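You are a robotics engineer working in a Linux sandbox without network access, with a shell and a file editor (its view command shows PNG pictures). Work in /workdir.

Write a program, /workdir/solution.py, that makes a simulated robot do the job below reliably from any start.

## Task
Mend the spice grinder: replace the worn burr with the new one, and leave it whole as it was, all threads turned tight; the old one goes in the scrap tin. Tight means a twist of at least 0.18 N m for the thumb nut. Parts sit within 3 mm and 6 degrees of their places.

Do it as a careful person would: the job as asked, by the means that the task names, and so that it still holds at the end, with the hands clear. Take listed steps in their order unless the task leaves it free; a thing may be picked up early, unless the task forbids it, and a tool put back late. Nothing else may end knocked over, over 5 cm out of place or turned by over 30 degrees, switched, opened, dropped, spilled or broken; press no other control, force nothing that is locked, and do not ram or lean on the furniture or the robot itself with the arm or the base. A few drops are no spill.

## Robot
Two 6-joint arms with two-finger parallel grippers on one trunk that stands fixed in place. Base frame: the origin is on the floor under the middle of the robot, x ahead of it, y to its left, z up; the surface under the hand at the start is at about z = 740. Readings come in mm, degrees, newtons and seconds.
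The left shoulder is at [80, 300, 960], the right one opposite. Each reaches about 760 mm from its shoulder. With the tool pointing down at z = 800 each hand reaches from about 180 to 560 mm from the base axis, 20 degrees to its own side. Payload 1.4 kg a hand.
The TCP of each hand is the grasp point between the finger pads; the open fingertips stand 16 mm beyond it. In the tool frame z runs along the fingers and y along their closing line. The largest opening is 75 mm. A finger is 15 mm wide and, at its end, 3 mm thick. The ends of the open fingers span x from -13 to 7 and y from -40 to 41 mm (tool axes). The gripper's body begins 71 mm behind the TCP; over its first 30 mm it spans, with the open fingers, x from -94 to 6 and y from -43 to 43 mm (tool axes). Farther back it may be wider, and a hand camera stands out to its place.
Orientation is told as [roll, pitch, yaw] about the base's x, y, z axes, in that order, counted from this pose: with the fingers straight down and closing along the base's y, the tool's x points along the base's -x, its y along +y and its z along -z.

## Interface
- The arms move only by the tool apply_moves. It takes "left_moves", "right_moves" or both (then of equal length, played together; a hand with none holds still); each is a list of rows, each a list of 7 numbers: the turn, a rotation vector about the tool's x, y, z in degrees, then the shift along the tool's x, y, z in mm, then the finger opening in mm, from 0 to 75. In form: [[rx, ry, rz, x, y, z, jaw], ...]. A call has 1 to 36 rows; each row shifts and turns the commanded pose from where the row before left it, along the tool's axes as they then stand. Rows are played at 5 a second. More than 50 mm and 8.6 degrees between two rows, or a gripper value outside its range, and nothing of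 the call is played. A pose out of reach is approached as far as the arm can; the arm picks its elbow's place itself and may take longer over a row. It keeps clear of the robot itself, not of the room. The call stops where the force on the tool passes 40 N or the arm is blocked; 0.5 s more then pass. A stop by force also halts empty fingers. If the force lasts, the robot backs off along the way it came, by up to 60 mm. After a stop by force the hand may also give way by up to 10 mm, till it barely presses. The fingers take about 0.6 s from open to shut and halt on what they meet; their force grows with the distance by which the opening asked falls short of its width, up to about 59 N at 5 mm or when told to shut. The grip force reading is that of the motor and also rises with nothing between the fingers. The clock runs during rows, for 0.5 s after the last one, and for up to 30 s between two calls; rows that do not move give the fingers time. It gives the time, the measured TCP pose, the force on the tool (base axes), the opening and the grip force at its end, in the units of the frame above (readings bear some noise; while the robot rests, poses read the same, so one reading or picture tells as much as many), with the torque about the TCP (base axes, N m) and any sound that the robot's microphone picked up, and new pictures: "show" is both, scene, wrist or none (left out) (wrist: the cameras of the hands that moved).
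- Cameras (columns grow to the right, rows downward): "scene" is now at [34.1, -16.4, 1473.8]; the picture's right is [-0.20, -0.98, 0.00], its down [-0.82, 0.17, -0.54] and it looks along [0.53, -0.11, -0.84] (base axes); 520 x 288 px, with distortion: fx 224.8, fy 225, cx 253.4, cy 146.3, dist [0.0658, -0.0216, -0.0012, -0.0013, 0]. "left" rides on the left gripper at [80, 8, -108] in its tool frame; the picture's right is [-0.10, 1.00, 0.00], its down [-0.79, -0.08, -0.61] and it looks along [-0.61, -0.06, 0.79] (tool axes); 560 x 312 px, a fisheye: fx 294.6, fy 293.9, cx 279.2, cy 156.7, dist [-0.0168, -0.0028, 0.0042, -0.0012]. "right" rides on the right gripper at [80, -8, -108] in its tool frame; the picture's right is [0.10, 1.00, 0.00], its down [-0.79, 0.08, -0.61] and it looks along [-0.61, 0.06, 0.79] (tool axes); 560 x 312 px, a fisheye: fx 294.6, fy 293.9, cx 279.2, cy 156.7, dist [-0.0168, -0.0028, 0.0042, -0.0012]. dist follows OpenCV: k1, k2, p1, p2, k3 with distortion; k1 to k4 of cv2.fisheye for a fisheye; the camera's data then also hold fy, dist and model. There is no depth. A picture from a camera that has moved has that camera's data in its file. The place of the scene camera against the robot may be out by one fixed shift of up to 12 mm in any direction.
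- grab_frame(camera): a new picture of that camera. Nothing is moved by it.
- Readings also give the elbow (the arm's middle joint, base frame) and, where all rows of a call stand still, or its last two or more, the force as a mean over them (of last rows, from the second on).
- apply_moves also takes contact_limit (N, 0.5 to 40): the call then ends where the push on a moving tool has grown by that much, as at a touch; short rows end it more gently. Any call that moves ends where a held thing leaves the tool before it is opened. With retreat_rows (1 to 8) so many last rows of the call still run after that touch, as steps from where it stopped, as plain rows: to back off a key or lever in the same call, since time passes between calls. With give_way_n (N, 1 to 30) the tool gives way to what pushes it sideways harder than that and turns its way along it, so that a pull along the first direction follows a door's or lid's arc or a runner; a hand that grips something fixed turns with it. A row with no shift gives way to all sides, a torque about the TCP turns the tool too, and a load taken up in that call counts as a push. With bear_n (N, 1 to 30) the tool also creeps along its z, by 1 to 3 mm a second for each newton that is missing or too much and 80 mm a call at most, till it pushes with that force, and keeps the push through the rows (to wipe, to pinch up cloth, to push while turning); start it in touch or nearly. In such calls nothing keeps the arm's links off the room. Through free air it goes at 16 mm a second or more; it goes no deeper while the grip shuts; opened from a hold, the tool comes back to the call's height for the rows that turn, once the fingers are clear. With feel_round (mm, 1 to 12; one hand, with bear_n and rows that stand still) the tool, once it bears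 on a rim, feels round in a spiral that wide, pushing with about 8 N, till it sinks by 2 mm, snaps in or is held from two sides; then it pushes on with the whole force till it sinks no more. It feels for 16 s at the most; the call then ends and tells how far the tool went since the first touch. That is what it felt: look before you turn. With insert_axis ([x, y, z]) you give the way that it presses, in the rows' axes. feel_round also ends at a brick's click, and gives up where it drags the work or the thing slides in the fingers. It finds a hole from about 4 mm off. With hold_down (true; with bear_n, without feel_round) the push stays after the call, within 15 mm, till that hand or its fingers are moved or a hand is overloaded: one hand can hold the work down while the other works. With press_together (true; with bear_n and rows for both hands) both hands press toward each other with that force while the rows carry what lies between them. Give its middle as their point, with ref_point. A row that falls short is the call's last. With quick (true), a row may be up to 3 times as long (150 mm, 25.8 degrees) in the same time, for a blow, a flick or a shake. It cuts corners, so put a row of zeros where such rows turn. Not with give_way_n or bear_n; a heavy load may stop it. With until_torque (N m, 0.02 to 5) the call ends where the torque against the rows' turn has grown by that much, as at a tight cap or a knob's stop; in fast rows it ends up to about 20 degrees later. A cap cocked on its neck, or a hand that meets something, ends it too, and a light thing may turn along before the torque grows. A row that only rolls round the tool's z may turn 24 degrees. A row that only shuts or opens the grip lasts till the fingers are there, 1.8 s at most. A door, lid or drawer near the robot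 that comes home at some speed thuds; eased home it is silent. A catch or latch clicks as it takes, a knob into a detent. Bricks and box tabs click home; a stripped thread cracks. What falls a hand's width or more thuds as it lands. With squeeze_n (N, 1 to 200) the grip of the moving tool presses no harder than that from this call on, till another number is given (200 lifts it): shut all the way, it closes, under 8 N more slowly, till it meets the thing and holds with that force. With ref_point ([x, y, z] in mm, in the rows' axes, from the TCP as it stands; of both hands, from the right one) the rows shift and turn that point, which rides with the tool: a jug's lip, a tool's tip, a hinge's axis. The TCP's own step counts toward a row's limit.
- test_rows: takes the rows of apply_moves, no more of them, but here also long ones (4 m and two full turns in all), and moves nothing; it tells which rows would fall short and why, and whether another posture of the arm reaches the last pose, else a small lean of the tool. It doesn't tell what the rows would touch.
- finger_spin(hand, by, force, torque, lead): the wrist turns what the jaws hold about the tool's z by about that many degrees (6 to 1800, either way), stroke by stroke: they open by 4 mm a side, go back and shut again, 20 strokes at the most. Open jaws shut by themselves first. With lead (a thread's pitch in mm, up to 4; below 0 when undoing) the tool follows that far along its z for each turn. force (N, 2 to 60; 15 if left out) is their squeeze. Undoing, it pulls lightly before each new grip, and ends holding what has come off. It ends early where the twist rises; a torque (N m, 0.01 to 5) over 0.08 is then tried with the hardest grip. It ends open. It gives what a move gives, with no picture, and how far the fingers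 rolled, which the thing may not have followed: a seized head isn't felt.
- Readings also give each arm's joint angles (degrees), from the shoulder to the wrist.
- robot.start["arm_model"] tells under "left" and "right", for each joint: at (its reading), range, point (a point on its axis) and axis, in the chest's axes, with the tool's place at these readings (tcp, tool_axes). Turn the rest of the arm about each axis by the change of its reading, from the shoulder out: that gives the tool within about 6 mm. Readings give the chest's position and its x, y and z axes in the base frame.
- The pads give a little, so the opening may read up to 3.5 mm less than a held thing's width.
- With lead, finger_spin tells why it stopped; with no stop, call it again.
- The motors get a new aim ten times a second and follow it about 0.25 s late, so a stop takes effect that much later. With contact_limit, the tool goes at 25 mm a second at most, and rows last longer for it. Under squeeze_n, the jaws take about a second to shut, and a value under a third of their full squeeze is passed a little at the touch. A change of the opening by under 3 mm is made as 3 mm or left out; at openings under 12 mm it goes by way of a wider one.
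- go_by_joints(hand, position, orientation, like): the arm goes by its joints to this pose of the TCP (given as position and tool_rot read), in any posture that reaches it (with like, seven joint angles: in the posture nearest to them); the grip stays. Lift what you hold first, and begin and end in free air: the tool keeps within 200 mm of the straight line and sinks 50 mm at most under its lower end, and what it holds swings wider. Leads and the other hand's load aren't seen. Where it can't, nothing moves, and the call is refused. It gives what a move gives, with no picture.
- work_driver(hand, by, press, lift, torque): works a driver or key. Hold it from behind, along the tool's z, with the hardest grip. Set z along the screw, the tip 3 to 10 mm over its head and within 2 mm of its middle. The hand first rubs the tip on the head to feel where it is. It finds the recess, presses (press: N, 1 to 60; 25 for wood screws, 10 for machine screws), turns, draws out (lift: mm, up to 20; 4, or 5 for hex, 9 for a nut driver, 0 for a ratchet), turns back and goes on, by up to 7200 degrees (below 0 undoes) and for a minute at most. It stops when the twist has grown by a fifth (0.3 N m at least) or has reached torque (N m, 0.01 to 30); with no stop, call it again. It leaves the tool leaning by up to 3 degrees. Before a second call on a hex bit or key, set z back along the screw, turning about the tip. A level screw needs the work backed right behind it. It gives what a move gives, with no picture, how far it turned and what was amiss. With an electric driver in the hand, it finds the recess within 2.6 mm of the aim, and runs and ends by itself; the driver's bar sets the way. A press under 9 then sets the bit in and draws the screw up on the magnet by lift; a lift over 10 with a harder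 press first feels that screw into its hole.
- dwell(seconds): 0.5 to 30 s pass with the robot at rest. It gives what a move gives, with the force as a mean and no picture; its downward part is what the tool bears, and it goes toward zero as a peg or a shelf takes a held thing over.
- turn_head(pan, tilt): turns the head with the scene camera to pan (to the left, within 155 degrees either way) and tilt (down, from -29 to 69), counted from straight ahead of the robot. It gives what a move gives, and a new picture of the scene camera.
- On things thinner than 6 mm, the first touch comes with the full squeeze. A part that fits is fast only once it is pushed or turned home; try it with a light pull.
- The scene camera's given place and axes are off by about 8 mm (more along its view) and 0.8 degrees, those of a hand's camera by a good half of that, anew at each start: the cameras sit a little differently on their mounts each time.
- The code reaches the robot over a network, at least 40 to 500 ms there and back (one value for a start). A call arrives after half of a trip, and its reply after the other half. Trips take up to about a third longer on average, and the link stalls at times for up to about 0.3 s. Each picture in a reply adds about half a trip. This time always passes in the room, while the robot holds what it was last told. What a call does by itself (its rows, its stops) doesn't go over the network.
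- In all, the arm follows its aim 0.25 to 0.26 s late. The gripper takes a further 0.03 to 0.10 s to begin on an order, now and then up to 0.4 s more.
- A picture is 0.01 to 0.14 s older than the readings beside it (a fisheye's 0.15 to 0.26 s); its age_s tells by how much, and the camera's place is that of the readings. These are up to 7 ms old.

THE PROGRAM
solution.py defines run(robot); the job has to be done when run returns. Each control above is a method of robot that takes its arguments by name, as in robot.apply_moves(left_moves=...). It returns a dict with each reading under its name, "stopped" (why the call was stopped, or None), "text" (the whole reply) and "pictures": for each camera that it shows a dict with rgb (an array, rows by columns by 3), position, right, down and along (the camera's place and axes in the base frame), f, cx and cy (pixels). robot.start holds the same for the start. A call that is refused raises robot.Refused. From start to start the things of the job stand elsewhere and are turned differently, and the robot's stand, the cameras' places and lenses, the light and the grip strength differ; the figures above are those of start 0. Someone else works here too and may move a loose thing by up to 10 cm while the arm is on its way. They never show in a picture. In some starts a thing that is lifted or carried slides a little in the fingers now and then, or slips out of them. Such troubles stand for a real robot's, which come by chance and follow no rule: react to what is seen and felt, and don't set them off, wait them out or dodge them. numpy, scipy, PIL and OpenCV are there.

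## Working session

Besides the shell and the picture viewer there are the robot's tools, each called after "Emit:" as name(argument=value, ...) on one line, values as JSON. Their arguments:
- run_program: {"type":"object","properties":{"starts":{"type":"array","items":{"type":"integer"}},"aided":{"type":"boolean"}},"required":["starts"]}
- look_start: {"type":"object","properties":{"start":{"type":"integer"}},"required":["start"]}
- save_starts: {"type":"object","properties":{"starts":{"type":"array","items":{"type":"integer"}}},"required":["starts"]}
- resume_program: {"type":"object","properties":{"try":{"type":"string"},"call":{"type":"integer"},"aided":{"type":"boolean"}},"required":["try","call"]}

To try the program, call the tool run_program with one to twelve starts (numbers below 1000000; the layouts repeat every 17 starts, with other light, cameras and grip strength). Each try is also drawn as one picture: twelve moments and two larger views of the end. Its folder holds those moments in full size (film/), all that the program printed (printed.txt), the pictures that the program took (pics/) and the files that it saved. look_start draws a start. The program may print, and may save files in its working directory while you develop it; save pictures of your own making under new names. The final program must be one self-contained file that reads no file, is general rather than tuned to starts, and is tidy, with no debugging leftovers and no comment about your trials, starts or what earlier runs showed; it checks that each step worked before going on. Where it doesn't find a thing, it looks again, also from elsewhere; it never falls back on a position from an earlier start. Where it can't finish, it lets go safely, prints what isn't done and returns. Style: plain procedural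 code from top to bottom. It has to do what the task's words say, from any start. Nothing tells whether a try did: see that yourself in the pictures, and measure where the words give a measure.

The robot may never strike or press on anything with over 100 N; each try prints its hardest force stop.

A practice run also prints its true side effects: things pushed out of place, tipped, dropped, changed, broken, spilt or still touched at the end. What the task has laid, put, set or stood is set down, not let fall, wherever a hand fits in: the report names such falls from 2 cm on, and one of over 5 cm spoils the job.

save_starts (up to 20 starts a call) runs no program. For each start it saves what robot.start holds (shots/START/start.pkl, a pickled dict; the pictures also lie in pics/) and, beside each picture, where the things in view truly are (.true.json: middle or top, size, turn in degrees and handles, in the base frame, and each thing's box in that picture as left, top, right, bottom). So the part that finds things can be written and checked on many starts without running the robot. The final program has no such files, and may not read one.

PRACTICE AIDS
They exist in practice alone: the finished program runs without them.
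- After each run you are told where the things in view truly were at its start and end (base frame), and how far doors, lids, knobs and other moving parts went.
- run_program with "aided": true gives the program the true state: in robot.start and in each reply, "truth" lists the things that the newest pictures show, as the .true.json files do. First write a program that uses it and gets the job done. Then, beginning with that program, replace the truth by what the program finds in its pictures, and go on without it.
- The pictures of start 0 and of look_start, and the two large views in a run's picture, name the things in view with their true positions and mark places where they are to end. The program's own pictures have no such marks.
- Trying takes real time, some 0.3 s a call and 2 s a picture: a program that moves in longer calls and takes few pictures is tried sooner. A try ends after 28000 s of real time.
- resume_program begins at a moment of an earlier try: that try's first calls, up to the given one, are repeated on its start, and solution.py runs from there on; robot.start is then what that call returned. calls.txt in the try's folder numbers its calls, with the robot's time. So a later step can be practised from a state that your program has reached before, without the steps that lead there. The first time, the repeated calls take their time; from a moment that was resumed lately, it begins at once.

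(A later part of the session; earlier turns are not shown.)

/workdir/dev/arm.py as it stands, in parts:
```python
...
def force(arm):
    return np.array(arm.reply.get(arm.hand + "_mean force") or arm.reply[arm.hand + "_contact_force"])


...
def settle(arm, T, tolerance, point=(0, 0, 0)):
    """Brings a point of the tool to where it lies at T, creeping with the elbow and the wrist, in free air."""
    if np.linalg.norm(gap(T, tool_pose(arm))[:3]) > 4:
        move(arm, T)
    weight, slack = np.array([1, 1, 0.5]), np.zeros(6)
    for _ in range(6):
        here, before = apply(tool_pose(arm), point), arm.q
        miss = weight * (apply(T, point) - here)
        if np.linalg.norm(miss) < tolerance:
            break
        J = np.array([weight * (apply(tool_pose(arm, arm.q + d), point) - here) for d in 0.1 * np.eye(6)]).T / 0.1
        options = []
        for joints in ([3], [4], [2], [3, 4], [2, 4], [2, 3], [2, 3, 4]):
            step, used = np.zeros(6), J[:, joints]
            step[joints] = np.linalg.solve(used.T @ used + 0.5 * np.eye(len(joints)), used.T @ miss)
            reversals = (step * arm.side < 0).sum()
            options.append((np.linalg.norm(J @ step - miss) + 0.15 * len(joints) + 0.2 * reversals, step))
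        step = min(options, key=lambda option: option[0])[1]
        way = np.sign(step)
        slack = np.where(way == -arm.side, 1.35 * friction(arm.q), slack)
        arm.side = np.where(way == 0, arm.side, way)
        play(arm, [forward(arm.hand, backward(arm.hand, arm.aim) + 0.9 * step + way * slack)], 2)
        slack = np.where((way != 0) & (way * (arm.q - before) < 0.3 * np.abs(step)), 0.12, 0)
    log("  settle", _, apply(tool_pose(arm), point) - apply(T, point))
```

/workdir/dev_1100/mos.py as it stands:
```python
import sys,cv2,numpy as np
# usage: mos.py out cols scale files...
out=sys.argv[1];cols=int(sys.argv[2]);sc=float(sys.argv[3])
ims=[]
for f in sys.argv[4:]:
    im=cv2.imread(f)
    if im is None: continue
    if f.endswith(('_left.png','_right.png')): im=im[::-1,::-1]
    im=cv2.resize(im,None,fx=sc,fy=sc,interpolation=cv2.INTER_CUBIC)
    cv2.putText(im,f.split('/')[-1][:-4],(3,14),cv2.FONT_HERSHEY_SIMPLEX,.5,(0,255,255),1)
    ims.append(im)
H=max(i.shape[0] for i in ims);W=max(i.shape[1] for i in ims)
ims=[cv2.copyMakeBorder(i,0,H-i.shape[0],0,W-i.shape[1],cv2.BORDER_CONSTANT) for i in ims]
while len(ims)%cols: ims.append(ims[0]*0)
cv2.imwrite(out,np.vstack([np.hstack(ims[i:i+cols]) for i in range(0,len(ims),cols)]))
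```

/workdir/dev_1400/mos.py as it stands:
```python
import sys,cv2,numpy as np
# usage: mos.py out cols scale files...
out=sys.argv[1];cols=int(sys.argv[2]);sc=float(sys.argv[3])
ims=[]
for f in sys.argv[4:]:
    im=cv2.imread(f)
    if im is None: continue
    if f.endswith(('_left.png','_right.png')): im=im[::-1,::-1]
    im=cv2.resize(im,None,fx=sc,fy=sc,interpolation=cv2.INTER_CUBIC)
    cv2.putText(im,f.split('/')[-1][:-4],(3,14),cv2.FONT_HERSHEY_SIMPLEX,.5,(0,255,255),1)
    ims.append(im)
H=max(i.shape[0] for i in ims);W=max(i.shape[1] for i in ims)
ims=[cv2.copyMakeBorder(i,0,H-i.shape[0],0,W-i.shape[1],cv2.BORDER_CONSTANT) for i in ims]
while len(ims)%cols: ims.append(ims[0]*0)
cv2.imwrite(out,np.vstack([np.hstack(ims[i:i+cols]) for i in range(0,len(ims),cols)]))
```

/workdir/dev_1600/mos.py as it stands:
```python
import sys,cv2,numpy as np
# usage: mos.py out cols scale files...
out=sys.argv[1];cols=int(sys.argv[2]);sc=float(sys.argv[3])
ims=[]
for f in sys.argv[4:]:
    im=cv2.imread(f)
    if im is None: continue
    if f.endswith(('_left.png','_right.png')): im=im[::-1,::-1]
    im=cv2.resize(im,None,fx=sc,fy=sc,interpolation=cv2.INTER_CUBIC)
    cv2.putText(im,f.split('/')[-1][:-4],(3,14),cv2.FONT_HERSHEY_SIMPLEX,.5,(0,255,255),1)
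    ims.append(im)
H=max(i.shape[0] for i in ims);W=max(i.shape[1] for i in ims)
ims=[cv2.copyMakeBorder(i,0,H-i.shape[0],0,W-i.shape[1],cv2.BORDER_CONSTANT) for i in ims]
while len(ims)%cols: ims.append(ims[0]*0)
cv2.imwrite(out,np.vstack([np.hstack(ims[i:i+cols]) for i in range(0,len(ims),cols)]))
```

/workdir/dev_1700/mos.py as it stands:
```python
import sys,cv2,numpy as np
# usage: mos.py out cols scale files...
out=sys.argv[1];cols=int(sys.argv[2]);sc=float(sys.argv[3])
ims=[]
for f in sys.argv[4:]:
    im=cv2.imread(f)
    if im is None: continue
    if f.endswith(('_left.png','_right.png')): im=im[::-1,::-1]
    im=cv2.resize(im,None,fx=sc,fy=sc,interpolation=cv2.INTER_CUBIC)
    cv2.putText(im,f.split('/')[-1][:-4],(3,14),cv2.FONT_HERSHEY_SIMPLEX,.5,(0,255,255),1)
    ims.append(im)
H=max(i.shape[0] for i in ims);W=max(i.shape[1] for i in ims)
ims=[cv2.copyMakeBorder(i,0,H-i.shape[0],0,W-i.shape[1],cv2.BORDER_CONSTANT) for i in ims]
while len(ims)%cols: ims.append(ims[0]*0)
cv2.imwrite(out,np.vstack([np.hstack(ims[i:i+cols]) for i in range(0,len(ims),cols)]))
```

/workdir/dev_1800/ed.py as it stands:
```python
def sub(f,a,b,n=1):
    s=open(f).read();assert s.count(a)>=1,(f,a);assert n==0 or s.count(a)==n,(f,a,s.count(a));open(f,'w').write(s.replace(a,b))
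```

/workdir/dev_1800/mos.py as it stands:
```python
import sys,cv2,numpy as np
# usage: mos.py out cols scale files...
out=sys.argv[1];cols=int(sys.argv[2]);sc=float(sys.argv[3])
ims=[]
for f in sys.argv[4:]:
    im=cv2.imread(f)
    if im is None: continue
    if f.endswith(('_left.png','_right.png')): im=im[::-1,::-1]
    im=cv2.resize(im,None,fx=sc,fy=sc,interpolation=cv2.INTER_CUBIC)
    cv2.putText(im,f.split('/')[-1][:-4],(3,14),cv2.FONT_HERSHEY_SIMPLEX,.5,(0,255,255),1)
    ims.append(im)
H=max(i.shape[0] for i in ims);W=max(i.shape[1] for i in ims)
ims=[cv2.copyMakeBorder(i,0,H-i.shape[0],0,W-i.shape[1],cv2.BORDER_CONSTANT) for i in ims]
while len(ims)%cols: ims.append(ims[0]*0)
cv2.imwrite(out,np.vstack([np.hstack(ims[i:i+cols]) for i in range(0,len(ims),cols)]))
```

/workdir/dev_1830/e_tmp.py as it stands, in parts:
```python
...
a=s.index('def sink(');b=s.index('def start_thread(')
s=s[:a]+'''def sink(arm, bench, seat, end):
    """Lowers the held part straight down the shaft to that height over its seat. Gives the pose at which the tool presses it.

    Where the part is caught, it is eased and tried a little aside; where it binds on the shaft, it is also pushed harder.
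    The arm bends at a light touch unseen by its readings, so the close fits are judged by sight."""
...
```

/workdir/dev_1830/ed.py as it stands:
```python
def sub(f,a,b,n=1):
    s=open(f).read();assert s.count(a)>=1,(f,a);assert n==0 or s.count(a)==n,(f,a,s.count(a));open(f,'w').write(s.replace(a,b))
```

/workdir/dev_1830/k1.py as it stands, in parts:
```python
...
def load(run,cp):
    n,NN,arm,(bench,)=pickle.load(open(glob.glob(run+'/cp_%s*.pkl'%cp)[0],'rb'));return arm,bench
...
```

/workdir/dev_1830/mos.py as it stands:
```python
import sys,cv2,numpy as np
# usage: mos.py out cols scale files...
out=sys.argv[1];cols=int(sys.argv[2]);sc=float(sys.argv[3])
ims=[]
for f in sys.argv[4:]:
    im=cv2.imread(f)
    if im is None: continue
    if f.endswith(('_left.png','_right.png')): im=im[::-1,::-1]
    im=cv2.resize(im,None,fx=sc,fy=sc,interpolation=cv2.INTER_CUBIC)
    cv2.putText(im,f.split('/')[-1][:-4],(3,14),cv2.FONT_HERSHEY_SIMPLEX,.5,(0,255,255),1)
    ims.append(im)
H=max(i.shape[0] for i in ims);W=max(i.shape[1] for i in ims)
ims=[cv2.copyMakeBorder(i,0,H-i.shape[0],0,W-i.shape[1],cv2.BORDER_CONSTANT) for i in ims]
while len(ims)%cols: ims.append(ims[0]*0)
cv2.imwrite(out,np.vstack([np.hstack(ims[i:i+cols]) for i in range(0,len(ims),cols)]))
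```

```bash
cd /workdir/dev; python3 - <<'EOF'
from ed import sub
sub('arm.py','''    """Brings a point of the tool to where it lies at T, creeping with the elbow and the wrist, in free air."""''','''    """Brings a point of the tool to where it lies at T, creeping with elbow and wrist, unless it comes to bear."""''')
sub('arm.py','''        if np.linalg.norm(miss) < tolerance:
''','''        if np.linalg.norm(miss) < tolerance or force(arm)[2] > 12:
''')
EOF
cd ..; for s in 213 214 215 216 217 218 219 220 221 222; do echo -n "$s: "; grep " screw " runs/032_start$s/log.txt | awk '{printf "%s/%s:%s ", $3,$5,$7}' | tr ' ' '\n' | tail -22 | tr '\n' ' '; echo; done; grep " screw " runs/032_start215/log.txt | tail -8 | cut -c1-170; grep -il "crack" runs/03*/log.txt
```

```text
213: 11/5:0.01 11/0:-0.00 12/145:0.02 12/125:-0.03 12/105:0.01 12/85:-0.05 12/65:0.01 12/45:0.01 12/25:-0.01 12/5:0.01 12/0:0.01 13/145:-0.03 13/125:-0.02 13/105:0.00 13/85:0.02 13/65:0.15 13/58:0.18 13/51:0.18 13/44:0.21 13/37:0.19 13/30:0.25 13/23:0.32 
214: 11/70:0.02 11/50:0.03 11/30:-0.02 11/10:0.03 11/0:-0.04 12/150:-0.03 12/130:-0.02 12/110:-0.03 12/90:-0.05 12/70:0.02 12/50:0.03 12/30:0.06 12/10:0.03 12/0:-0.01 13/150:0.02 13/130:0.04 13/110:0.18 13/103:0.09 13/96:0.23 13/89:0.23 13/82:0.27 13/75:0.33 
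215: 12/80:-0.04 12/60:0.01 12/40:0.02 12/20:-0.01 12/0:-0.02 13/140:0.03 13/120:0.02 13/100:-0.04 13/80:-0.04 13/60:0.02 13/40:0.03 13/20:0.02 13/0:0.02 14/140:-0.00 14/120:-0.05 14/100:0.08 14/93:0.11 14/86:0.13 14/79:0.22 14/72:0.21 14/65:0.27 14/58:0.24 
216: 11/70:0.03 11/50:0.04 11/30:0.02 11/10:0.02 11/0:-0.04 12/150:-0.02 12/130:0.02 12/110:-0.04 12/90:-0.01 12/70:0.01 12/50:0.01 12/30:0.01 12/10:-0.03 12/0:-0.02 13/150:-0.02 13/130:0.10 13/123:0.14 13/116:0.17 13/109:0.11 13/102:0.07 13/82:0.27 13/75:0.30 
217: 13/20:0.00 13/0:-0.02 14/120:0.04 14/100:-0.00 14/80:0.01 14/60:-0.03 14/40:-0.01 14/20:-0.02 14/0:0.00 15/120:-0.03 15/100:0.03 15/80:-0.01 15/60:-0.05 15/40:-0.03 15/20:0.04 15/0:0.05 16/120:0.09 16/113:0.19 16/106:0.19 16/99:0.24 16/92:0.27 16/85:0.27 
218: 12/50:0.00 12/30:0.01 12/10:-0.02 12/0:0.02 13/130:-0.04 13/110:-0.01 13/90:0.00 13/70:-0.03 13/50:0.01 13/30:0.02 13/10:0.05 13/0:0.03 14/130:-0.03 14/110:-0.05 14/90:-0.01 14/70:-0.02 14/50:0.00 14/30:0.04 14/10:0.15 14/3:0.21 15/130:0.30 15/123:0.26 
219: 15/110:-0.00 15/90:-0.03 15/70:-0.02 15/50:-0.04 15/30:0.02 15/10:-0.02 15/0:0.03 16/110:-0.02 16/90:-0.03 16/70:-0.07 16/50:-0.00 16/30:-0.04 16/10:-0.01 16/0:0.02 17/110:0.01 17/90:0.12 17/83:0.14 17/76:0.12 17/69:0.14 17/62:0.24 17/55:0.29 17/48:0.31 
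220: 11/20:-0.00 11/0:-0.01 12/140:-0.01 12/120:-0.01 12/100:-0.06 12/80:-0.02 12/60:-0.05 12/40:0.01 12/20:-0.00 12/0:-0.01 13/140:-0.05 13/120:-0.03 13/100:-0.03 13/80:-0.02 13/60:0.04 13/40:0.00 13/20:0.03 13/0:0.07 14/140:0.11 14/133:0.18 14/126:0.26 14/119:0.28 
221: 12/140:0.01 12/120:0.04 12/100:0.03 12/80:-0.05 12/60:0.03 12/40:0.02 12/20:-0.02 12/0:-0.02 13/140:-0.01 13/120:-0.01 13/100:-0.01 13/80:0.03 13/60:-0.04 13/40:0.00 13/20:0.04 13/0:-0.00 14/140:0.12 14/133:0.15 14/126:0.21 14/119:0.22 14/112:0.27 14/105:0.31 
222: 12/55:-0.02 12/35:0.03 12/15:0.02 12/0:-0.02 13/135:-0.01 13/115:0.02 13/95:-0.04 13/75:-0.03 13/55:-0.01 13/35:-0.04 13/15:0.01 13/0:0.07 14/135:0.01 14/115:-0.02 14/95:-0.02 14/75:0.06 14/55:0.18 14/48:0.10 14/41:0.11 14/34:0.23 14/27:0.26 14/20:0.29 
1198.4 screw 14 left 120 net -0.05 w 25.0 27.0 F [5.68, 0.42, 1.38] T [0.0, -0.11, 0.06]  base [450, -164, 828] y-66 t0 | nut [456, -162, 915] y-114 t0
1200.4 screw 14 left 100 net 0.08 w 25.0 26.4 F [5.22, 0.74, 2.08] T [-0.08, 0.08, 0.19]  base [450, -164, 828] y-66 t0 | nut [456, -162, 914] y-133 t0
1201.9 screw 14 left 93 net 0.11 w 24.8 25.3 F [5.44, 0.58, 1.92] T [0.03, 0.07, 0.23]  base [450, -164, 828] y-66 t0 | nut [456, -162, 914] y-138 t0
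1203.5 screw 14 left 86 net 0.13 w 24.6 24.6 F [5.29, 0.87, 1.79] T [-0.02, 0.06, 0.25]  base [450, -164, 828] y-66 t0 | nut [456, -162, 914] y-141 t0
1205.0 screw 14 left 79 net 0.22 w 24.6 24.9 F [5.54, 0.62, 0.79] T [0.02, 0.12, 0.34]  base [450, -164, 828] y-66 t0 | nut [456, -162, 914] y-148 t0
1206.6 screw 14 left 72 net 0.21 w 24.6 25.0 F [5.63, 0.17, 0.6] T [-0.08, 0.14, 0.33]  base [450, -164, 828] y-66 t0 | nut [456, -162, 914] y-154 t0
1208.1 screw 14 left 65 net 0.27 w 24.6 25.1 F [-4.18, -3.74, 0.0] T [0.12, 0.02, 0.37]  base [450, -164, 828] y-66 t0 | nut [456, -162, 914] y-159 t0
1209.7 screw 14 left 58 net 0.24 w 24.6 25.5 F [-4.51, -3.79, -0.12] T [0.09, 0.05, 0.34]  base [450, -164, 828] y-66 t0 | nut [456, -162, 914] y-165 t0
```

```bash
cd /workdir; python3 - <<'EOF'
import glob,re,pickle,numpy as np
for run in sorted(glob.glob('runs/03[12]_*')):
    L=open(run+'/log.txt').read().split('\n');S=[l for l in L if ' screw ' in l]
    if not S: continue
    ys=[(float(l.split('net ')[1].split()[0]),int(re.findall(r'nut \[.*?\] y(-?\d+)',l)[0])) for l in S[-9:]]
    last=None
    for f in sorted(glob.glob(run+'/v*.pkl'))[-6:]:
        for x in pickle.load(open(f,'rb'))['truth'] or []:
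            if x['name']=='thumb nut': last=x['yaw']
    i=[k for k,l in enumerate(L) if l.startswith('===== 11')]
    n=sum('on shaft crank' in l for l in L[i[0]:]) if i else 0
    y=np.unwrap([v[1] for v in ys],period=360);t=np.array([v[0] for v in ys]);k=t>0.06
    fit=np.polyfit(y[k],t[k],1) if k.sum()>2 else [np.nan,np.nan]
    print(run[-8:],'net',ys[-1][0],'line %.2f slope %.4f'%(np.polyval(fit,y[-1]),fit[0]),'yaw',ys[-1][1],'end',last,'crank looks',n)
EOF
```

```text
start203 net 0.32 line 0.30 slope -0.0071 yaw -163 end -161.0 crank looks 8
start205 net 0.37 line 0.37 slope -0.0055 yaw -148 end -148.0 crank looks 1
start206 net 0.34 line 0.21 slope -0.0003 yaw -162 end -160.0 crank looks 8
start207 net 0.35 line 0.31 slope -0.0034 yaw -130 end -131.0 crank looks 1
start208 net 0.32 line 0.24 slope -0.0025 yaw -111 end -111.0 crank looks 1
start209 net 0.26 line 0.30 slope -0.0048 yaw -92 end -90.0 crank looks 5
start210 net 0.32 line 0.30 slope -0.0080 yaw -170 end -170.0 crank looks 1
_start92 net 0.28 line 0.29 slope -0.0058 yaw -97 end -97.0 crank looks 1
start213 net 0.32 line 0.29 slope -0.0054 yaw -51 end -51.0 crank looks 1
start214 net 0.33 line 0.33 slope -0.0085 yaw 140 end 142.0 crank looks 6
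start215 net 0.24 line 0.28 slope -0.0058 yaw -165 end -165.0 crank looks 1
start216 net 0.3 line 0.29 slope -0.0066 yaw -158 end -158.0 crank looks 8
start217 net 0.27 line 0.30 slope -0.0054 yaw -154 end -151.0 crank looks 9
start218 net 0.26 line 0.29 slope -0.0037 yaw -151 end -149.0 crank looks 8
start219 net 0.31 line 0.30 slope -0.0078 yaw -145 end -145.0 crank looks 1
start220 net 0.28 line 0.27 slope -0.0057 yaw -165 end -162.0 crank looks 8
start221 net 0.31 line 0.31 slope -0.0065 yaw -160 end -159.0 crank looks 6
start222 net 0.29 line 0.30 slope -0.0095 yaw -49 end -49.0 crank looks 1
```

```bash
cd /workdir; python3 dev/build.py && cp solution.py builds/b033.py; md5sum solution.py; awk 'length>120' solution.py | wc -l; grep -n -i "open(\|pickle\|truth\|dbg\|trial\| run [0-9]\|start [0-9]\|import \|os\.\|sleep" solution.py; python3 - <<'EOF'
import ast,builtins,re
src=open('/workdir/solution.py').read();t=ast.parse(src)
top={n.name for n in t.body if isinstance(n,(ast.FunctionDef,ast.ClassDef))}|{x.id for n in t.body if isinstance(n,ast.Assign) for tg in n.targets for x in ast.walk(tg) if isinstance(x,ast.Name)}
used={n.id for n in ast.walk(t) if isinstance(n,ast.Name) and isinstance(n.ctx,ast.Load)}
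print('unused top',top-used)
stored={n.id for n in ast.walk(t) if isinstance(n,ast.Name) and isinstance(n.ctx,ast.Store)}|{a.arg for n in ast.walk(t) if isinstance(n,ast.arguments) for a in n.args+([n.kwarg] if n.kwarg else [])+([n.vararg] if n.vararg else [])}|{n.name for n in ast.walk(t) if isinstance(n,ast.ExceptHandler)}|{(a.asname or a.name) for n in ast.walk(t) if isinstance(n,(ast.Import,ast.ImportFrom)) for a in n.names}
print('undefined',used-top-stored-set(dir(builtins)))
for f in t.body:
    if isinstance(f,ast.FunctionDef):
        s={n.id for n in ast.walk(f) if isinstance(n,ast.Name) and isinstance(n.ctx,ast.Store)};l={n.id for n in ast.walk(f) if isinstance(n,ast.Name) and isinstance(n.ctx,ast.Load)}
        if s-l-{'_'}: print(f.name,s-l-{'_'})
print([l for l in src.split('\n') if l.strip().startswith('#') and '---' not in l])
EOF
```

```text
1933 lines
c2c2cb59343db39f43f5d41b7b82e95d  solution.py
0
8:from functools import lru_cache
9:from itertools import product
10:from types import SimpleNamespace
12:import cv2
13:import numpy as np
14:from scipy.optimize import least_squares
15:from scipy.spatial import ConvexHull
16:from scipy.spatial.transform import Rotation
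736:def best_pose(shape, trials, views, maps):
739:    for T in trials:
1037:    trials = likely_poses(shape, resting_turns(name), spots, views, maps) + [guess] * (guess is not None)
1038:    T, fit = best_pose(shape, trials, views, maps)
unused top set()
undefined {'scores', 'unpack'}
pouring_way {'cost'}
tin_pose {'cost'}
['# The x of the front and the z of the top of the beam that carries the arms.', '# The tilts at which a round part can lie on a table, and the same for the crank as turns about its x and y.', "# Brightness, red against green and green against blue, as logarithms against the table's: mean and spread.", "# How far the fingers lean against a part's axis on the shaft, so that the shaft's tip stays clear of the palm.", '# Where a part can be gripped, the best first: a point in its own frame, and its width there.', '# A round part on its side can also be gripped by its ends: its length, and how high over its axis.']
```

Emit:
run_program(starts=[100,101,102,103,104,105,106,107,108,109,110,111], aided=false)

```text
start 100: the program ran to its end; ended at 1226 s after 598 calls; force stops 0; side effects: none; picture: runs/033_start100/film.png
truly, at the start (base frame, mm): spice grinder base middle [522.0, -272.0, 828.0], turned -91.0 degrees; new burr middle [506.0, -516.0, 762.0], turned 64.0 degrees; grinding ring middle [528.0, -272.0, 827.0], turned -91.0 degrees; brass hopper middle [528.0, -272.0, 855.0], turned -91.0 degrees; grinder crank middle [527.0, -307.0, 910.0], turned -91.0 degrees; thumb nut middle [528.0, -272.0, 914.0], turned -91.0 degrees; scrap tin top [588.0, 76.0, 744.0], turned -106.0 degrees; scrap tin middle [588.0, 76.0, 754.0], turned -106.0 degrees; spares board middle [533.0, -476.0, 745.0], turned -90.0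 degrees
truly, at the end (base frame, mm): spice grinder base middle [522.0, -272.0, 828.0], turned -91.0 degrees; new burr middle [528.0, -272.0, 824.0], turned 93.0 degrees; grinding ring middle [529.0, -272.0, 827.0], turned -93.0 degrees; brass hopper middle [528.0, -273.0, 855.0], turned -93.0 degrees; grinder crank middle [527.0, -307.0, 910.0], turned -91.0 degrees; thumb nut middle [528.0, -272.0, 914.0], turned -159.0 degrees; worn burr middle [600.0, 81.0, 756.0], turned -64.0 degrees; scrap tin top [588.0, 76.0, 744.0], turned -106.0 degrees; spares board middle [533.0, -476.0, 745.0], turned -90.0 degrees
ring: the ring is not where it was
ring: stopped in row 8 (right hand): the held thing left the tool; the commanded pose is now the measured one
The nut is turned to 0.31 N m.
The grinder is mended.

start 101: the program ran to its end; ended at 1291 s after 562 calls; force stops 0; side effects: none; picture: runs/033_start101/film.png
truly, at the start (base frame, mm): spice grinder base middle [479.0, -189.0, 828.0], turned -127.0 degrees; new burr middle [583.0, -660.0, 762.0], turned 162.0 degrees; grinding ring middle [484.0, -193.0, 827.0], turned -127.0 degrees; brass hopper middle [484.0, -193.0, 855.0], turned -127.0 degrees; grinder crank middle [463.0, -220.0, 910.0], turned -127.0 degrees; thumb nut middle [484.0, -193.0, 914.0], turned -127.0 degrees; scrap tin top [670.0, 12.0, 744.0], turned -89.0 degrees; scrap tin middle [670.0, 12.0, 754.0], turned -89.0 degrees; spares board middle [574.0, -627.0, 745.0], turned -81.0 degrees
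truly, at the end (base frame, mm): spice grinder base middle [479.0, -189.0, 828.0], turned -127.0 degrees; new burr middle [484.0, -193.0, 824.0], turned -149.0 degrees; grinding ring middle [484.0, -194.0, 827.0], turned -126.0 degrees; brass hopper middle [484.0, -193.0, 855.0], turned -127.0 degrees; grinder crank middle [463.0, -220.0, 910.0], turned -128.0 degrees; thumb nut middle [484.0, -193.0, 914.0], turned -164.0 degrees; worn burr middle [675.0, 15.0, 756.0], turned -112.0 degrees; scrap tin top [670.0, 12.0, 744.0], turned -89.0 degrees
The nut is turned to 0.27 N m.
The grinder is mended.

start 102: the program ran to its end; ended at 1103 s after 546 calls; force stops 0; side effects: none; picture: runs/033_start102/film.png
truly, at the start (base frame, mm): spice grinder base middle [418.0, -255.0, 828.0], turned -116.0 degrees; new burr middle [411.0, -535.0, 762.0], turned -35.0 degrees; grinding ring middle [424.0, -258.0, 827.0], turned -116.0 degrees; brass hopper middle [424.0, -258.0, 855.0], turned -116.0 degrees; grinder crank middle [408.0, -289.0, 910.0], turned -116.0 degrees; thumb nut middle [424.0, -258.0, 914.0], turned -116.0 degrees; worn burr middle [424.0, -258.0, 824.0], turned -116.0 degrees; scrap tin top [545.0, 88.0, 744.0], turned -108.0 degrees; spares board middle [454.0, -485.0, 745.0], turned -86.0 degrees; scrap tin middle [545.0, 88.0, 754.0], turned -108.0 degrees; spice grinder leaflet middle [708.0, -267.0, 873.0], turned -91.0 degrees
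truly, at the end (base frame, mm): spice grinder base middle [418.0, -255.0, 828.0], turned -116.0 degrees; new burr middle [424.0, -258.0, 824.0], turned 7.0 degrees; grinding ring middle [424.0, -258.0, 827.0], turned -116.0 degrees; brass hopper middle [423.0, -259.0, 855.0], turned -116.0 degrees; grinder crank middle [408.0, -289.0, 910.0], turned -117.0 degrees; thumb nut middle [424.0, -258.0, 914.0], turned -147.0 degrees; worn burr middle [556.0, 93.0, 756.0], turned -86.0 degrees; scrap tin top [545.0, 88.0, 744.0], turned -108.0 degrees; spares board middle [454.0, -485.0, 745.0], turned -86.0 degrees; spice grinder leaflet middle [708.0, -267.0, 873.0], turned -91.0 degrees
The nut is turned to 0.27 N m.
The grinder is mended.

start 103: the program ran to its end; ended at 1256 s after 555 calls; force stops 0; side effects: none; picture: runs/033_start103/film.png
truly, at the start (base frame, mm): spice grinder base middle [470.0, -157.0, 828.0], turned -82.0 degrees; new burr middle [415.0, -471.0, 758.0], turned 100.0 degrees; grinding ring middle [476.0, -156.0, 827.0], turned -82.0 degrees; brass hopper middle [476.0, -156.0, 855.0], turned -82.0 degrees; grinder crank middle [481.0, -190.0, 910.0], turned -82.0 degrees; thumb nut middle [476.0, -156.0, 914.0], turned -82.0 degrees; scrap tin top [585.0, 188.0, 744.0], turned -88.0 degrees; spares board middle [450.0, -410.0, 745.0], turned -90.0 degrees; scrap tin middle [585.0, 188.0, 754.0], turned -88.0 degrees; spice grinder leaflet middle [670.0, -147.0, 873.0], turned -86.0 degrees
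truly, at the end (base frame, mm): spice grinder base middle [470.0, -157.0, 828.0], turned -82.0 degrees; new burr middle [477.0, -155.0, 824.0], turned -150.0 degrees; grinding ring middle [476.0, -155.0, 827.0], turned -81.0 degrees; brass hopper middle [468.0, -296.0, 777.0], turned 147.0 degrees; grinder crank middle [388.0, -24.0, 758.0], turned -45.0 degrees; thumb nut middle [439.0, 39.0, 749.0], turned 12.0 degrees; worn burr middle [580.0, 191.0, 756.0], turned -56.0 degrees; scrap tin top [585.0, 188.0, 744.0], turned -88.0 degrees; spares board middle [450.0, -410.0, 745.0], turned -90.0 degrees; spice grinder leaflet middle [670.0, -147.0, 873.0], turned -86.0 degrees
hopper: stopped in row 4 (right hand): the held thing left the tool; the commanded pose is now the measured one
hopper: the fingers missed the hopper
hopper: the fingers missed the hopper
hopper: the fingers missed the hopper
hopper: the fingers missed the hopper
hopper: the fingers missed the hopper
hopper: the fingers missed the hopper
Not done: fit the hopper; fit the crank; turn the nut tight; set the crank straight

start 104: the program ran to its end; ended at 1269 s after 580 calls; force stops 0; side effects: none; picture: runs/033_start104/film.png
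truly, at the start (base frame, mm): spice grinder base middle [537.0, -260.0, 828.0], turned -121.0 degrees; new burr middle [534.0, -492.0, 762.0], turned 124.0 degrees; grinding ring middle [542.0, -263.0, 827.0], turned -121.0 degrees; brass hopper middle [542.0, -263.0, 855.0], turned -121.0 degrees; grinder crank middle [524.0, -292.0, 910.0], turned -121.0 degrees; thumb nut middle [542.0, -263.0, 914.0], turned -121.0 degrees; scrap tin top [569.0, 90.0, 744.0], turned -85.0 degrees; scrap tin middle [569.0, 90.0, 754.0], turned -85.0 degrees; spares board middle [521.0, -528.0, 745.0], turned -55.0 degrees
truly, at the end (base frame, mm): spice grinder base middle [537.0, -260.0, 828.0], turned -121.0 degrees; new burr middle [543.0, -264.0, 824.0], turned 152.0 degrees; grinding ring middle [543.0, -263.0, 827.0], turned -121.0 degrees; brass hopper middle [542.0, -263.0, 855.0], turned -121.0 degrees; grinder crank middle [524.0, -292.0, 910.0], turned -122.0 degrees; thumb nut middle [542.0, -263.0, 914.0], turned -169.0 degrees; worn burr middle [576.0, 91.0, 756.0], turned -92.0 degrees; scrap tin top [569.0, 90.0, 744.0], turned -85.0 degrees; spares board middle [521.0, -528.0, 745.0], turned -55.0 degrees
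The nut is turned to 0.34 N m.
The grinder is mended.

start 105: the program ran to its end; ended at 1178 s after 552 calls; force stops 0; side effects: none; picture: runs/033_start105/film.png
truly, at the start (base frame, mm): spice grinder base middle [522.0, -191.0, 828.0], turned -111.0 degrees; new burr middle [570.0, -520.0, 758.0], turned 38.0 degrees; grinding ring middle [528.0, -193.0, 827.0], turned -111.0 degrees; brass hopper middle [528.0, -193.0, 855.0], turned -111.0 degrees; grinder crank middle [516.0, -225.0, 910.0], turned -111.0 degrees; thumb nut middle [528.0, -193.0, 914.0], turned -111.0 degrees; scrap tin top [572.0, 143.0, 744.0], turned -81.0 degrees; spares board middle [507.0, -487.0, 745.0], turned -93.0 degrees; scrap tin middle [572.0, 143.0, 754.0], turned -81.0 degrees
truly, at the end (base frame, mm): spice grinder base middle [522.0, -191.0, 828.0], turned -111.0 degrees; new burr middle [527.0, -193.0, 824.0], turned 50.0 degrees; grinding ring middle [528.0, -192.0, 827.0], turned -111.0 degrees; brass hopper middle [527.0, -193.0, 855.0], turned -107.0 degrees; grinder crank middle [515.0, -225.0, 910.0], turned -113.0 degrees; thumb nut middle [528.0, -193.0, 914.0], turned -130.0 degrees; worn burr middle [580.0, 150.0, 756.0], turned -82.0 degrees; scrap tin top [572.0, 143.0, 744.0], turned -81.0 degrees; spares board middle [507.0, -487.0, 745.0], turned -93.0 degrees
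The nut is turned to 0.31 N m.
The grinder is mended.

start 106: the program ran to its end; ended at 1218 s after 568 calls; force stops 0; side effects: none; picture: runs/033_start106/film.png
truly, at the start (base frame, mm): spice grinder base middle [490.0, -269.0, 828.0], turned -91.0 degrees; new burr middle [438.0, -514.0, 762.0], turned -134.0 degrees; grinding ring middle [496.0, -269.0, 827.0], turned -91.0 degrees; brass hopper middle [496.0, -269.0, 855.0], turned -91.0 degrees; grinder crank middle [496.0, -303.0, 910.0], turned -91.0 degrees; thumb nut middle [496.0, -269.0, 914.0], turned -91.0 degrees; scrap tin top [575.0, 97.0, 744.0], turned -120.0 degrees; scrap tin middle [575.0, 97.0, 754.0], turned -120.0 degrees; spares board middle [478.0, -481.0, 745.0], turned -85.0 degrees
truly, at the end (base frame, mm): spice grinder base middle [490.0, -269.0, 828.0], turned -91.0 degrees; new burr middle [496.0, -270.0, 824.0], turned -101.0 degrees; grinding ring middle [496.0, -270.0, 827.0], turned -92.0 degrees; brass hopper middle [496.0, -269.0, 855.0], turned -92.0 degrees; grinder crank middle [495.0, -303.0, 910.0], turned -91.0 degrees; thumb nut middle [496.0, -269.0, 914.0], turned -109.0 degrees; worn burr middle [579.0, 103.0, 756.0], turned -58.0 degrees; scrap tin top [575.0, 97.0, 744.0], turned -120.0 degrees; spares board middle [478.0, -481.0, 745.0], turned -85.0 degrees; spice grinder leaflet middle [746.0, -204.0, 873.0], turned -91.0 degrees
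The nut is turned to 0.29 N m.
The grinder is mended.

start 107: the program ran to its end; ended at 1188 s after 518 calls; force stops 0; side effects: none; picture: runs/033_start107/film.png
truly, at the start (base frame, mm): spice grinder base middle [474.0, -164.0, 828.0], turned -109.0 degrees; new burr middle [449.0, -442.0, 762.0], turned 66.0 degrees; grinding ring middle [480.0, -166.0, 827.0], turned -109.0 degrees; brass hopper middle [480.0, -166.0, 855.0], turned -109.0 degrees; grinder crank middle [468.0, -198.0, 910.0], turned -109.0 degrees; thumb nut middle [480.0, -166.0, 914.0], turned -109.0 degrees; worn burr middle [480.0, -166.0, 824.0], turned -109.0 degrees; scrap tin top [565.0, 187.0, 744.0], turned -110.0 degrees; spares board middle [467.0, -397.0, 745.0], turned -117.0 degrees; scrap tin middle [565.0, 187.0, 754.0], turned -110.0 degrees; spice grinder leaflet middle [726.0, -134.0, 873.0], turned -99.0 degrees
truly, at the end (base frame, mm): spice grinder base middle [474.0, -164.0, 828.0], turned -109.0 degrees; new burr middle [480.0, -166.0, 824.0], turned 105.0 degrees; grinding ring middle [480.0, -165.0, 827.0], turned -108.0 degrees; brass hopper middle [479.0, -166.0, 855.0], turned -109.0 degrees; grinder crank middle [468.0, -198.0, 910.0], turned -110.0 degrees; thumb nut middle [480.0, -166.0, 914.0], turned -149.0 degrees; worn burr middle [574.0, 193.0, 756.0], turned -85.0 degrees; scrap tin top [565.0, 187.0, 744.0], turned -110.0 degrees; spares board middle [467.0, -397.0, 745.0], turned -117.0 degrees; spice grinder leaflet middle [726.0, -134.0, 873.0], turned -99.0 degrees
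The nut is turned to 0.29 N m.
The grinder is mended.

start 108: the program ran to its end; ended at 1247 s after 553 calls; force stops 0; side effects: none; picture: runs/033_start108/film.png
truly, at the start (base frame, mm): spice grinder base middle [453.0, -232.0, 828.0], turned -95.0 degrees; new burr middle [491.0, -510.0, 759.0], turned -104.0 degrees; grinding ring middle [460.0, -233.0, 827.0], turned -95.0 degrees; brass hopper middle [460.0, -233.0, 855.0], turned -95.0 degrees; grinder crank middle [457.0, -267.0, 910.0], turned -95.0 degrees; thumb nut middle [460.0, -233.0, 914.0], turned -95.0 degrees; scrap tin top [565.0, 157.0, 744.0], turned -97.0 degrees; scrap tin middle [565.0, 157.0, 754.0], turned -97.0 degrees; spares board middle [526.0, -445.0, 745.0], turned -57.0 degrees
truly, at the end (base frame, mm): spice grinder base middle [453.0, -232.0, 828.0], turned -95.0 degrees; new burr middle [460.0, -232.0, 824.0], turned 48.0 degrees; grinding ring middle [460.0, -232.0, 827.0], turned -94.0 degrees; brass hopper middle [460.0, -232.0, 855.0], turned -96.0 degrees; grinder crank middle [457.0, -266.0, 910.0], turned -95.0 degrees; thumb nut middle [460.0, -233.0, 914.0], turned 107.0 degrees; worn burr middle [583.0, 173.0, 756.0], turned -61.0 degrees; scrap tin top [565.0, 157.0, 744.0], turned -97.0 degrees; spares board middle [526.0, -445.0, 745.0], turned -57.0 degrees
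worn burr: the worn burr does not show in the tin
The nut is turned to 0.27 N m.
The grinder is mended.

start 109: the program ran to its end; ended at 1116 s after 536 calls; force stops 0; side effects: none; picture: runs/033_start109/film.png
truly, at the start (base frame, mm): spice grinder base middle [513.0, -196.0, 828.0], turned -84.0 degrees; new burr middle [515.0, -443.0, 758.0], turned -38.0 degrees; grinding ring middle [519.0, -196.0, 827.0], turned -84.0 degrees; brass hopper middle [519.0, -196.0, 855.0], turned -84.0 degrees; grinder crank middle [522.0, -230.0, 910.0], turned -84.0 degrees; thumb nut middle [519.0, -196.0, 914.0], turned -84.0 degrees; scrap tin top [512.0, 74.0, 744.0], turned -96.0 degrees; spares board middle [450.0, -460.0, 745.0], turned -90.0 degrees; scrap tin middle [512.0, 74.0, 754.0], turned -96.0 degrees; spice grinder leaflet middle [748.0, -83.0, 873.0], turned -95.0 degrees
truly, at the end (base frame, mm): spice grinder base middle [513.0, -196.0, 828.0], turned -84.0 degrees; new burr middle [520.0, -196.0, 824.0], turned -29.0 degrees; grinding ring middle [520.0, -196.0, 827.0], turned -85.0 degrees; brass hopper middle [520.0, -196.0, 855.0], turned -84.0 degrees; grinder crank middle [521.0, -230.0, 910.0], turned -87.0 degrees; thumb nut middle [519.0, -196.0, 914.0], turned -109.0 degrees; worn burr middle [518.0, 78.0, 756.0], turned -58.0 degrees; scrap tin top [512.0, 74.0, 744.0], turned -96.0 degrees; spares board middle [450.0, -460.0, 745.0], turned -90.0 degrees
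The nut is turned to 0.30 N m.
The grinder is mended.

start 110: the program ran to its end; ended at 1302 s after 598 calls; force stops 0; side effects: none; picture: runs/033_start110/film.png
truly, at the start (base frame, mm): spice grinder base middle [477.0, -206.0, 828.0], turned -125.0 degrees; new burr middle [600.0, -541.0, 762.0], turned 40.0 degrees; grinding ring middle [483.0, -210.0, 827.0], turned -125.0 degrees; brass hopper middle [483.0, -210.0, 855.0], turned -125.0 degrees; grinder crank middle [463.0, -238.0, 910.0], turned -125.0 degrees; thumb nut middle [483.0, -210.0, 914.0], turned -125.0 degrees; scrap tin top [636.0, 61.0, 744.0], turned -97.0 degrees; spares board middle [550.0, -510.0, 745.0], turned -90.0 degrees; scrap tin middle [636.0, 61.0, 754.0], turned -97.0 degrees
truly, at the end (base frame, mm): spice grinder base middle [477.0, -206.0, 828.0], turned -125.0 degrees; new burr middle [483.0, -210.0, 824.0], turned 78.0 degrees; grinding ring middle [483.0, -210.0, 827.0], turned -108.0 degrees; brass hopper middle [483.0, -210.0, 855.0], turned -125.0 degrees; grinder crank middle [462.0, -237.0, 910.0], turned -126.0 degrees; thumb nut middle [483.0, -210.0, 914.0], turned 144.0 degrees; worn burr middle [639.0, 59.0, 756.0], turned -106.0 degrees; scrap tin top [636.0, 61.0, 744.0], turned -97.0 degrees; spares board middle [550.0, -510.0, 745.0], turned -90.0 degrees
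ring: stopped in row 13 (right hand): the held thing left the tool; the commanded pose is now the measured one
The nut is turned to 0.29 N m.
The grinder is mended.

start 111: the program ran to its end; ended at 1302 s after 603 calls; force stops 0; side effects: none; picture: runs/033_start111/film.png
truly, at the start (base frame, mm): spice grinder base middle [478.0, -159.0, 828.0], turned -73.0 degrees; new burr middle [424.0, -426.0, 762.0], turned 46.0 degrees; grinding ring middle [484.0, -157.0, 827.0], turned -73.0 degrees; brass hopper middle [484.0, -157.0, 855.0], turned -73.0 degrees; grinder crank middle [494.0, -190.0, 910.0], turned -73.0 degrees; thumb nut middle [484.0, -157.0, 914.0], turned -73.0 degrees; scrap tin top [531.0, 204.0, 744.0], turned -83.0 degrees; spares board middle [471.0, -379.0, 745.0], turned -82.0 degrees; scrap tin middle [531.0, 204.0, 754.0], turned -83.0 degrees
truly, at the end (base frame, mm): spice grinder base middle [478.0, -159.0, 828.0], turned -73.0 degrees; grinding ring middle [484.0, -157.0, 827.0], turned -73.0 degrees; brass hopper middle [484.0, -158.0, 855.0], turned -74.0 degrees; grinder crank middle [495.0, -190.0, 910.0], turned -71.0 degrees; thumb nut middle [484.0, -157.0, 914.0], turned -54.0 degrees; worn burr middle [538.0, 211.0, 756.0], turned -46.0 degrees; scrap tin top [531.0, 204.0, 744.0], turned -83.0 degrees; spares board middle [475.0, -379.0, 745.0], turned -81.0 degrees; scrap tin middle [531.0, 204.0, 754.0], turned -83.0 degrees
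crank: stopped in row 6 (right hand): the held thing left the tool; the commanded pose is now the measured one
The nut is turned to 0.30 N m.
The grinder is mended.
```

```bash
cd /workdir; md5sum solution.py builds/b033.py; ls runs/033_start103 runs/033_start103/film | head -40; ls runs/033_start103/pics | wc -l; grep -n "" runs/033_start103/calls.txt | sed -n '375,440p' | cut -c1-150
```

```text
c2c2cb59343db39f43f5d41b7b82e95d  solution.py
c2c2cb59343db39f43f5d41b7b82e95d  builds/b033.py
runs/033_start103:
calls.txt
film
film.png
pics
printed.txt
solution.py

runs/033_start103/film:
00_0s.png
01_34s.png
02_80s.png
03_122s.png
04_225s.png
05_285s.png
06_407s.png
07_509s.png
08_701s.png
09_872s.png
10_1135s.png
11_1256s.png
358
375:375 848.7 s apply_moves
376:376 848.8 s grab_frame
377:377 852.7 s apply_moves
378:378 852.8 s grab_frame
379:379 856.4 s apply_moves
380:380 856.5 s grab_frame
381:381 867.4 s apply_moves
382:382 867.5 s grab_frame
383:383 869.6 s apply_moves
384:384 869.7 s grab_frame
385:385 871.7 s apply_moves
386:386 873.0 s apply_moves
387:387 874.2 s apply_moves
388:388 875.4 s apply_moves
389:389 876.7 s apply_moves
390:390 877.9 s apply_moves
391:391 879.1 s apply_moves
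392:392 879.3 s grab_frame
393:393 881.1 s apply_moves
394:394 883.4 s apply_moves
395:395 884.8 s apply_moves
396:396 884.9 s grab_frame
397:397 897.0 s apply_moves
398:398 897.1 s grab_frame
399:399 899.4 s apply_moves
400:400 901.6 s apply_moves
401:401 902.8 s apply_moves
402:402 904.9 s apply_moves
403:403 910.2 s apply_moves
404:404 910.3 s grab_frame
405:405 913.5 s apply_moves
406:406 913.6 s grab_frame
407:407 918.8 s apply_moves
408:408 918.9 s grab_frame
409:409 921.8 s apply_moves
410:410 921.9 s grab_frame
411:411 934.5 s apply_moves
412:412 934.7 s grab_frame
413:413 939.0 s apply_moves
414:414 939.1 s grab_frame
415:415 942.3 s apply_moves
416:416 942.4 s grab_frame
417:417 951.7 s apply_moves
418:418 951.8 s grab_frame
419:419 954.1 s apply_moves
420:420 954.2 s grab_frame
421:421 956.9 s apply_moves
422:422 959.1 s apply_moves
423:423 960.3 s apply_moves
424:424 960.5 s grab_frame
425:425 961.9 s apply_moves
426:426 963.1 s apply_moves
427:427 965.2 s apply_moves
428:428 967.0 s apply_moves
429:429 971.1 s apply_moves
430:430 971.2 s grab_frame
431:431 974.3 s apply_moves
432:432 974.4 s grab_frame
433:433 979.6 s apply_moves
434:434 979.7 s grab_frame
435:435 982.6 s apply_moves
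436:436 982.9 s grab_frame
437:437 995.7 s apply_moves
438:438 995.9 s grab_frame
439:439 1000.2 s apply_moves
440:440 1000.3 s grab_frame
```

View /workdir/runs/033_start103/film.png

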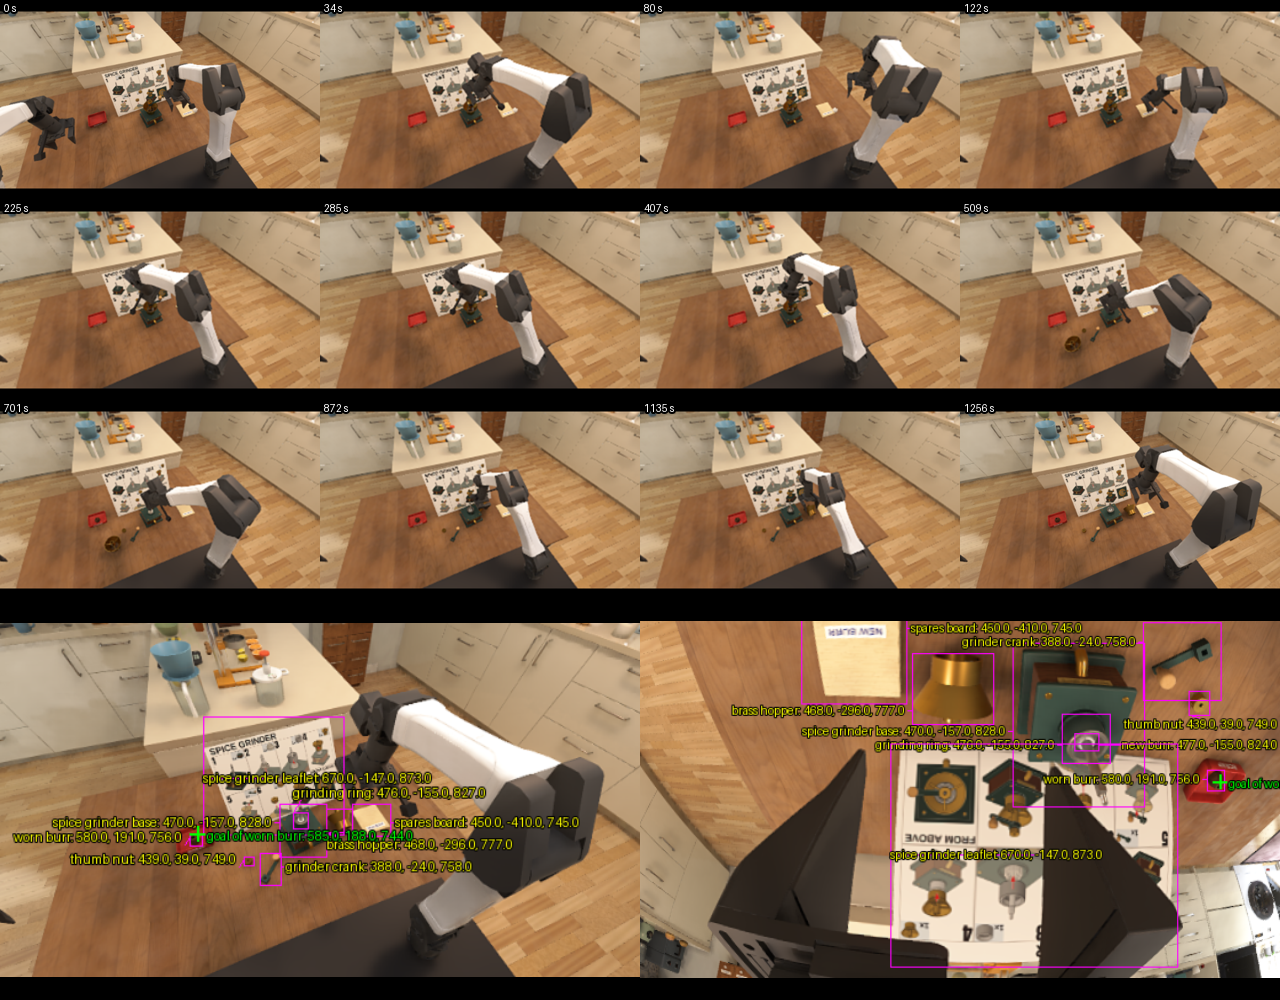

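```bash
cd /workdir/runs/033_start103; ls pics | grep png | sed -n '100,135p' | tr '\n' ' '; echo; sed -n '345,376p' calls.txt | tr '\n' ';'
```

```text
386_right.png 388_right.png 390_right.png 393_right.png 395_right.png 397_right.png 401_right.png 404_right.png 410_right.png 413_right.png 415_right.png 417_right.png 419_right.png 421_right.png 423_right.png 425_right.png 427_right.png 436_right.png 440_right.png 442_right.png 448_right.png 450_right.png 453_right.png 455_right.png 457_right.png 459_right.png 461_right.png 463_right.png 465_right.png 469_right.png 476_right.png 478_right.png 480_right.png 482_right.png 484_right.png 486_right.png 
345 768.6 s grab_frame;346 772.8 s apply_moves;347 772.9 s grab_frame;348 775.5 s apply_moves;349 775.6 s grab_frame;350 784.1 s apply_moves;351 784.3 s grab_frame;352 786.5 s apply_moves;353 786.6 s grab_frame;354 788.7 s apply_moves;355 788.8 s grab_frame;356 790.7 s apply_moves;357 793.2 s apply_moves;358 794.6 s apply_moves;359 794.7 s grab_frame;360 807.2 s apply_moves;361 809.8 s apply_moves;362 810.0 s grab_frame;363 812.0 s apply_moves;364 814.2 s apply_moves;365 816.3 s apply_moves;366 818.4 s apply_moves;367 824.7 s apply_moves;368 824.8 s grab_frame;369 828.0 s apply_moves;370 828.1 s grab_frame;371 831.2 s apply_moves;372 831.3 s grab_frame;373 834.4 s apply_moves;374 834.5 s grab_frame;375 848.7 s apply_moves;376 848.8 s grab_frame;
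```

```bash
cd /workdir/runs/033_start103; ls pics/*.png | tail -62 | xargs -n1 basename | tr '\n' ' '; cat pics/486_right.json | head -c 600; echo; python3 /workdir/dev/mos.py /tmp/m.png 4 0.62 $(ls pics/*.png | awk -F'[/_]' '$2>=417 && $2<=469')
```

```text
440_right.png 442_right.png 448_right.png 450_right.png 453_right.png 455_right.png 457_right.png 459_right.png 461_right.png 463_right.png 465_right.png 469_right.png 476_right.png 478_right.png 480_right.png 482_right.png 484_right.png 486_right.png 488_right.png 490_right.png 492_right.png 495_right.png 502_right.png 504_right.png 506_right.png 508_right.png 510_right.png 512_right.png 514_right.png 516_right.png 518_right.png 523_right.png 529_right.png 531_right.png 533_right.png 535_right.png 537_right.png 539_right.png 541_right.png 543_right.png 545_right.png 549_right.png 556_right.png 558_right.png 560_right.png 562_right.png 564_right.png 566_right.png 568_right.png 570_right.png 572_right.png 576_right.png 584_right.png 586_right.png 588_right.png 590_right.png 592_right.png 594_right.png 596_right.png 598_right.png 600_right.png 603_right.png {"position": [328.5, -402.5, 920.8], "right": [-0.6898, 0.7216, -0.0591], "down": [0.349, 0.4029, 0.8461], "along": [0.6344, 0.563, -0.5297], "f": 294.6, "cx": 279.2, "cy": 156.7, "fy": 293.9, "dist": [-0.0168, -0.0028, 0.0042, -0.0012], "model": "fisheye", "age_s": 0.182}
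```

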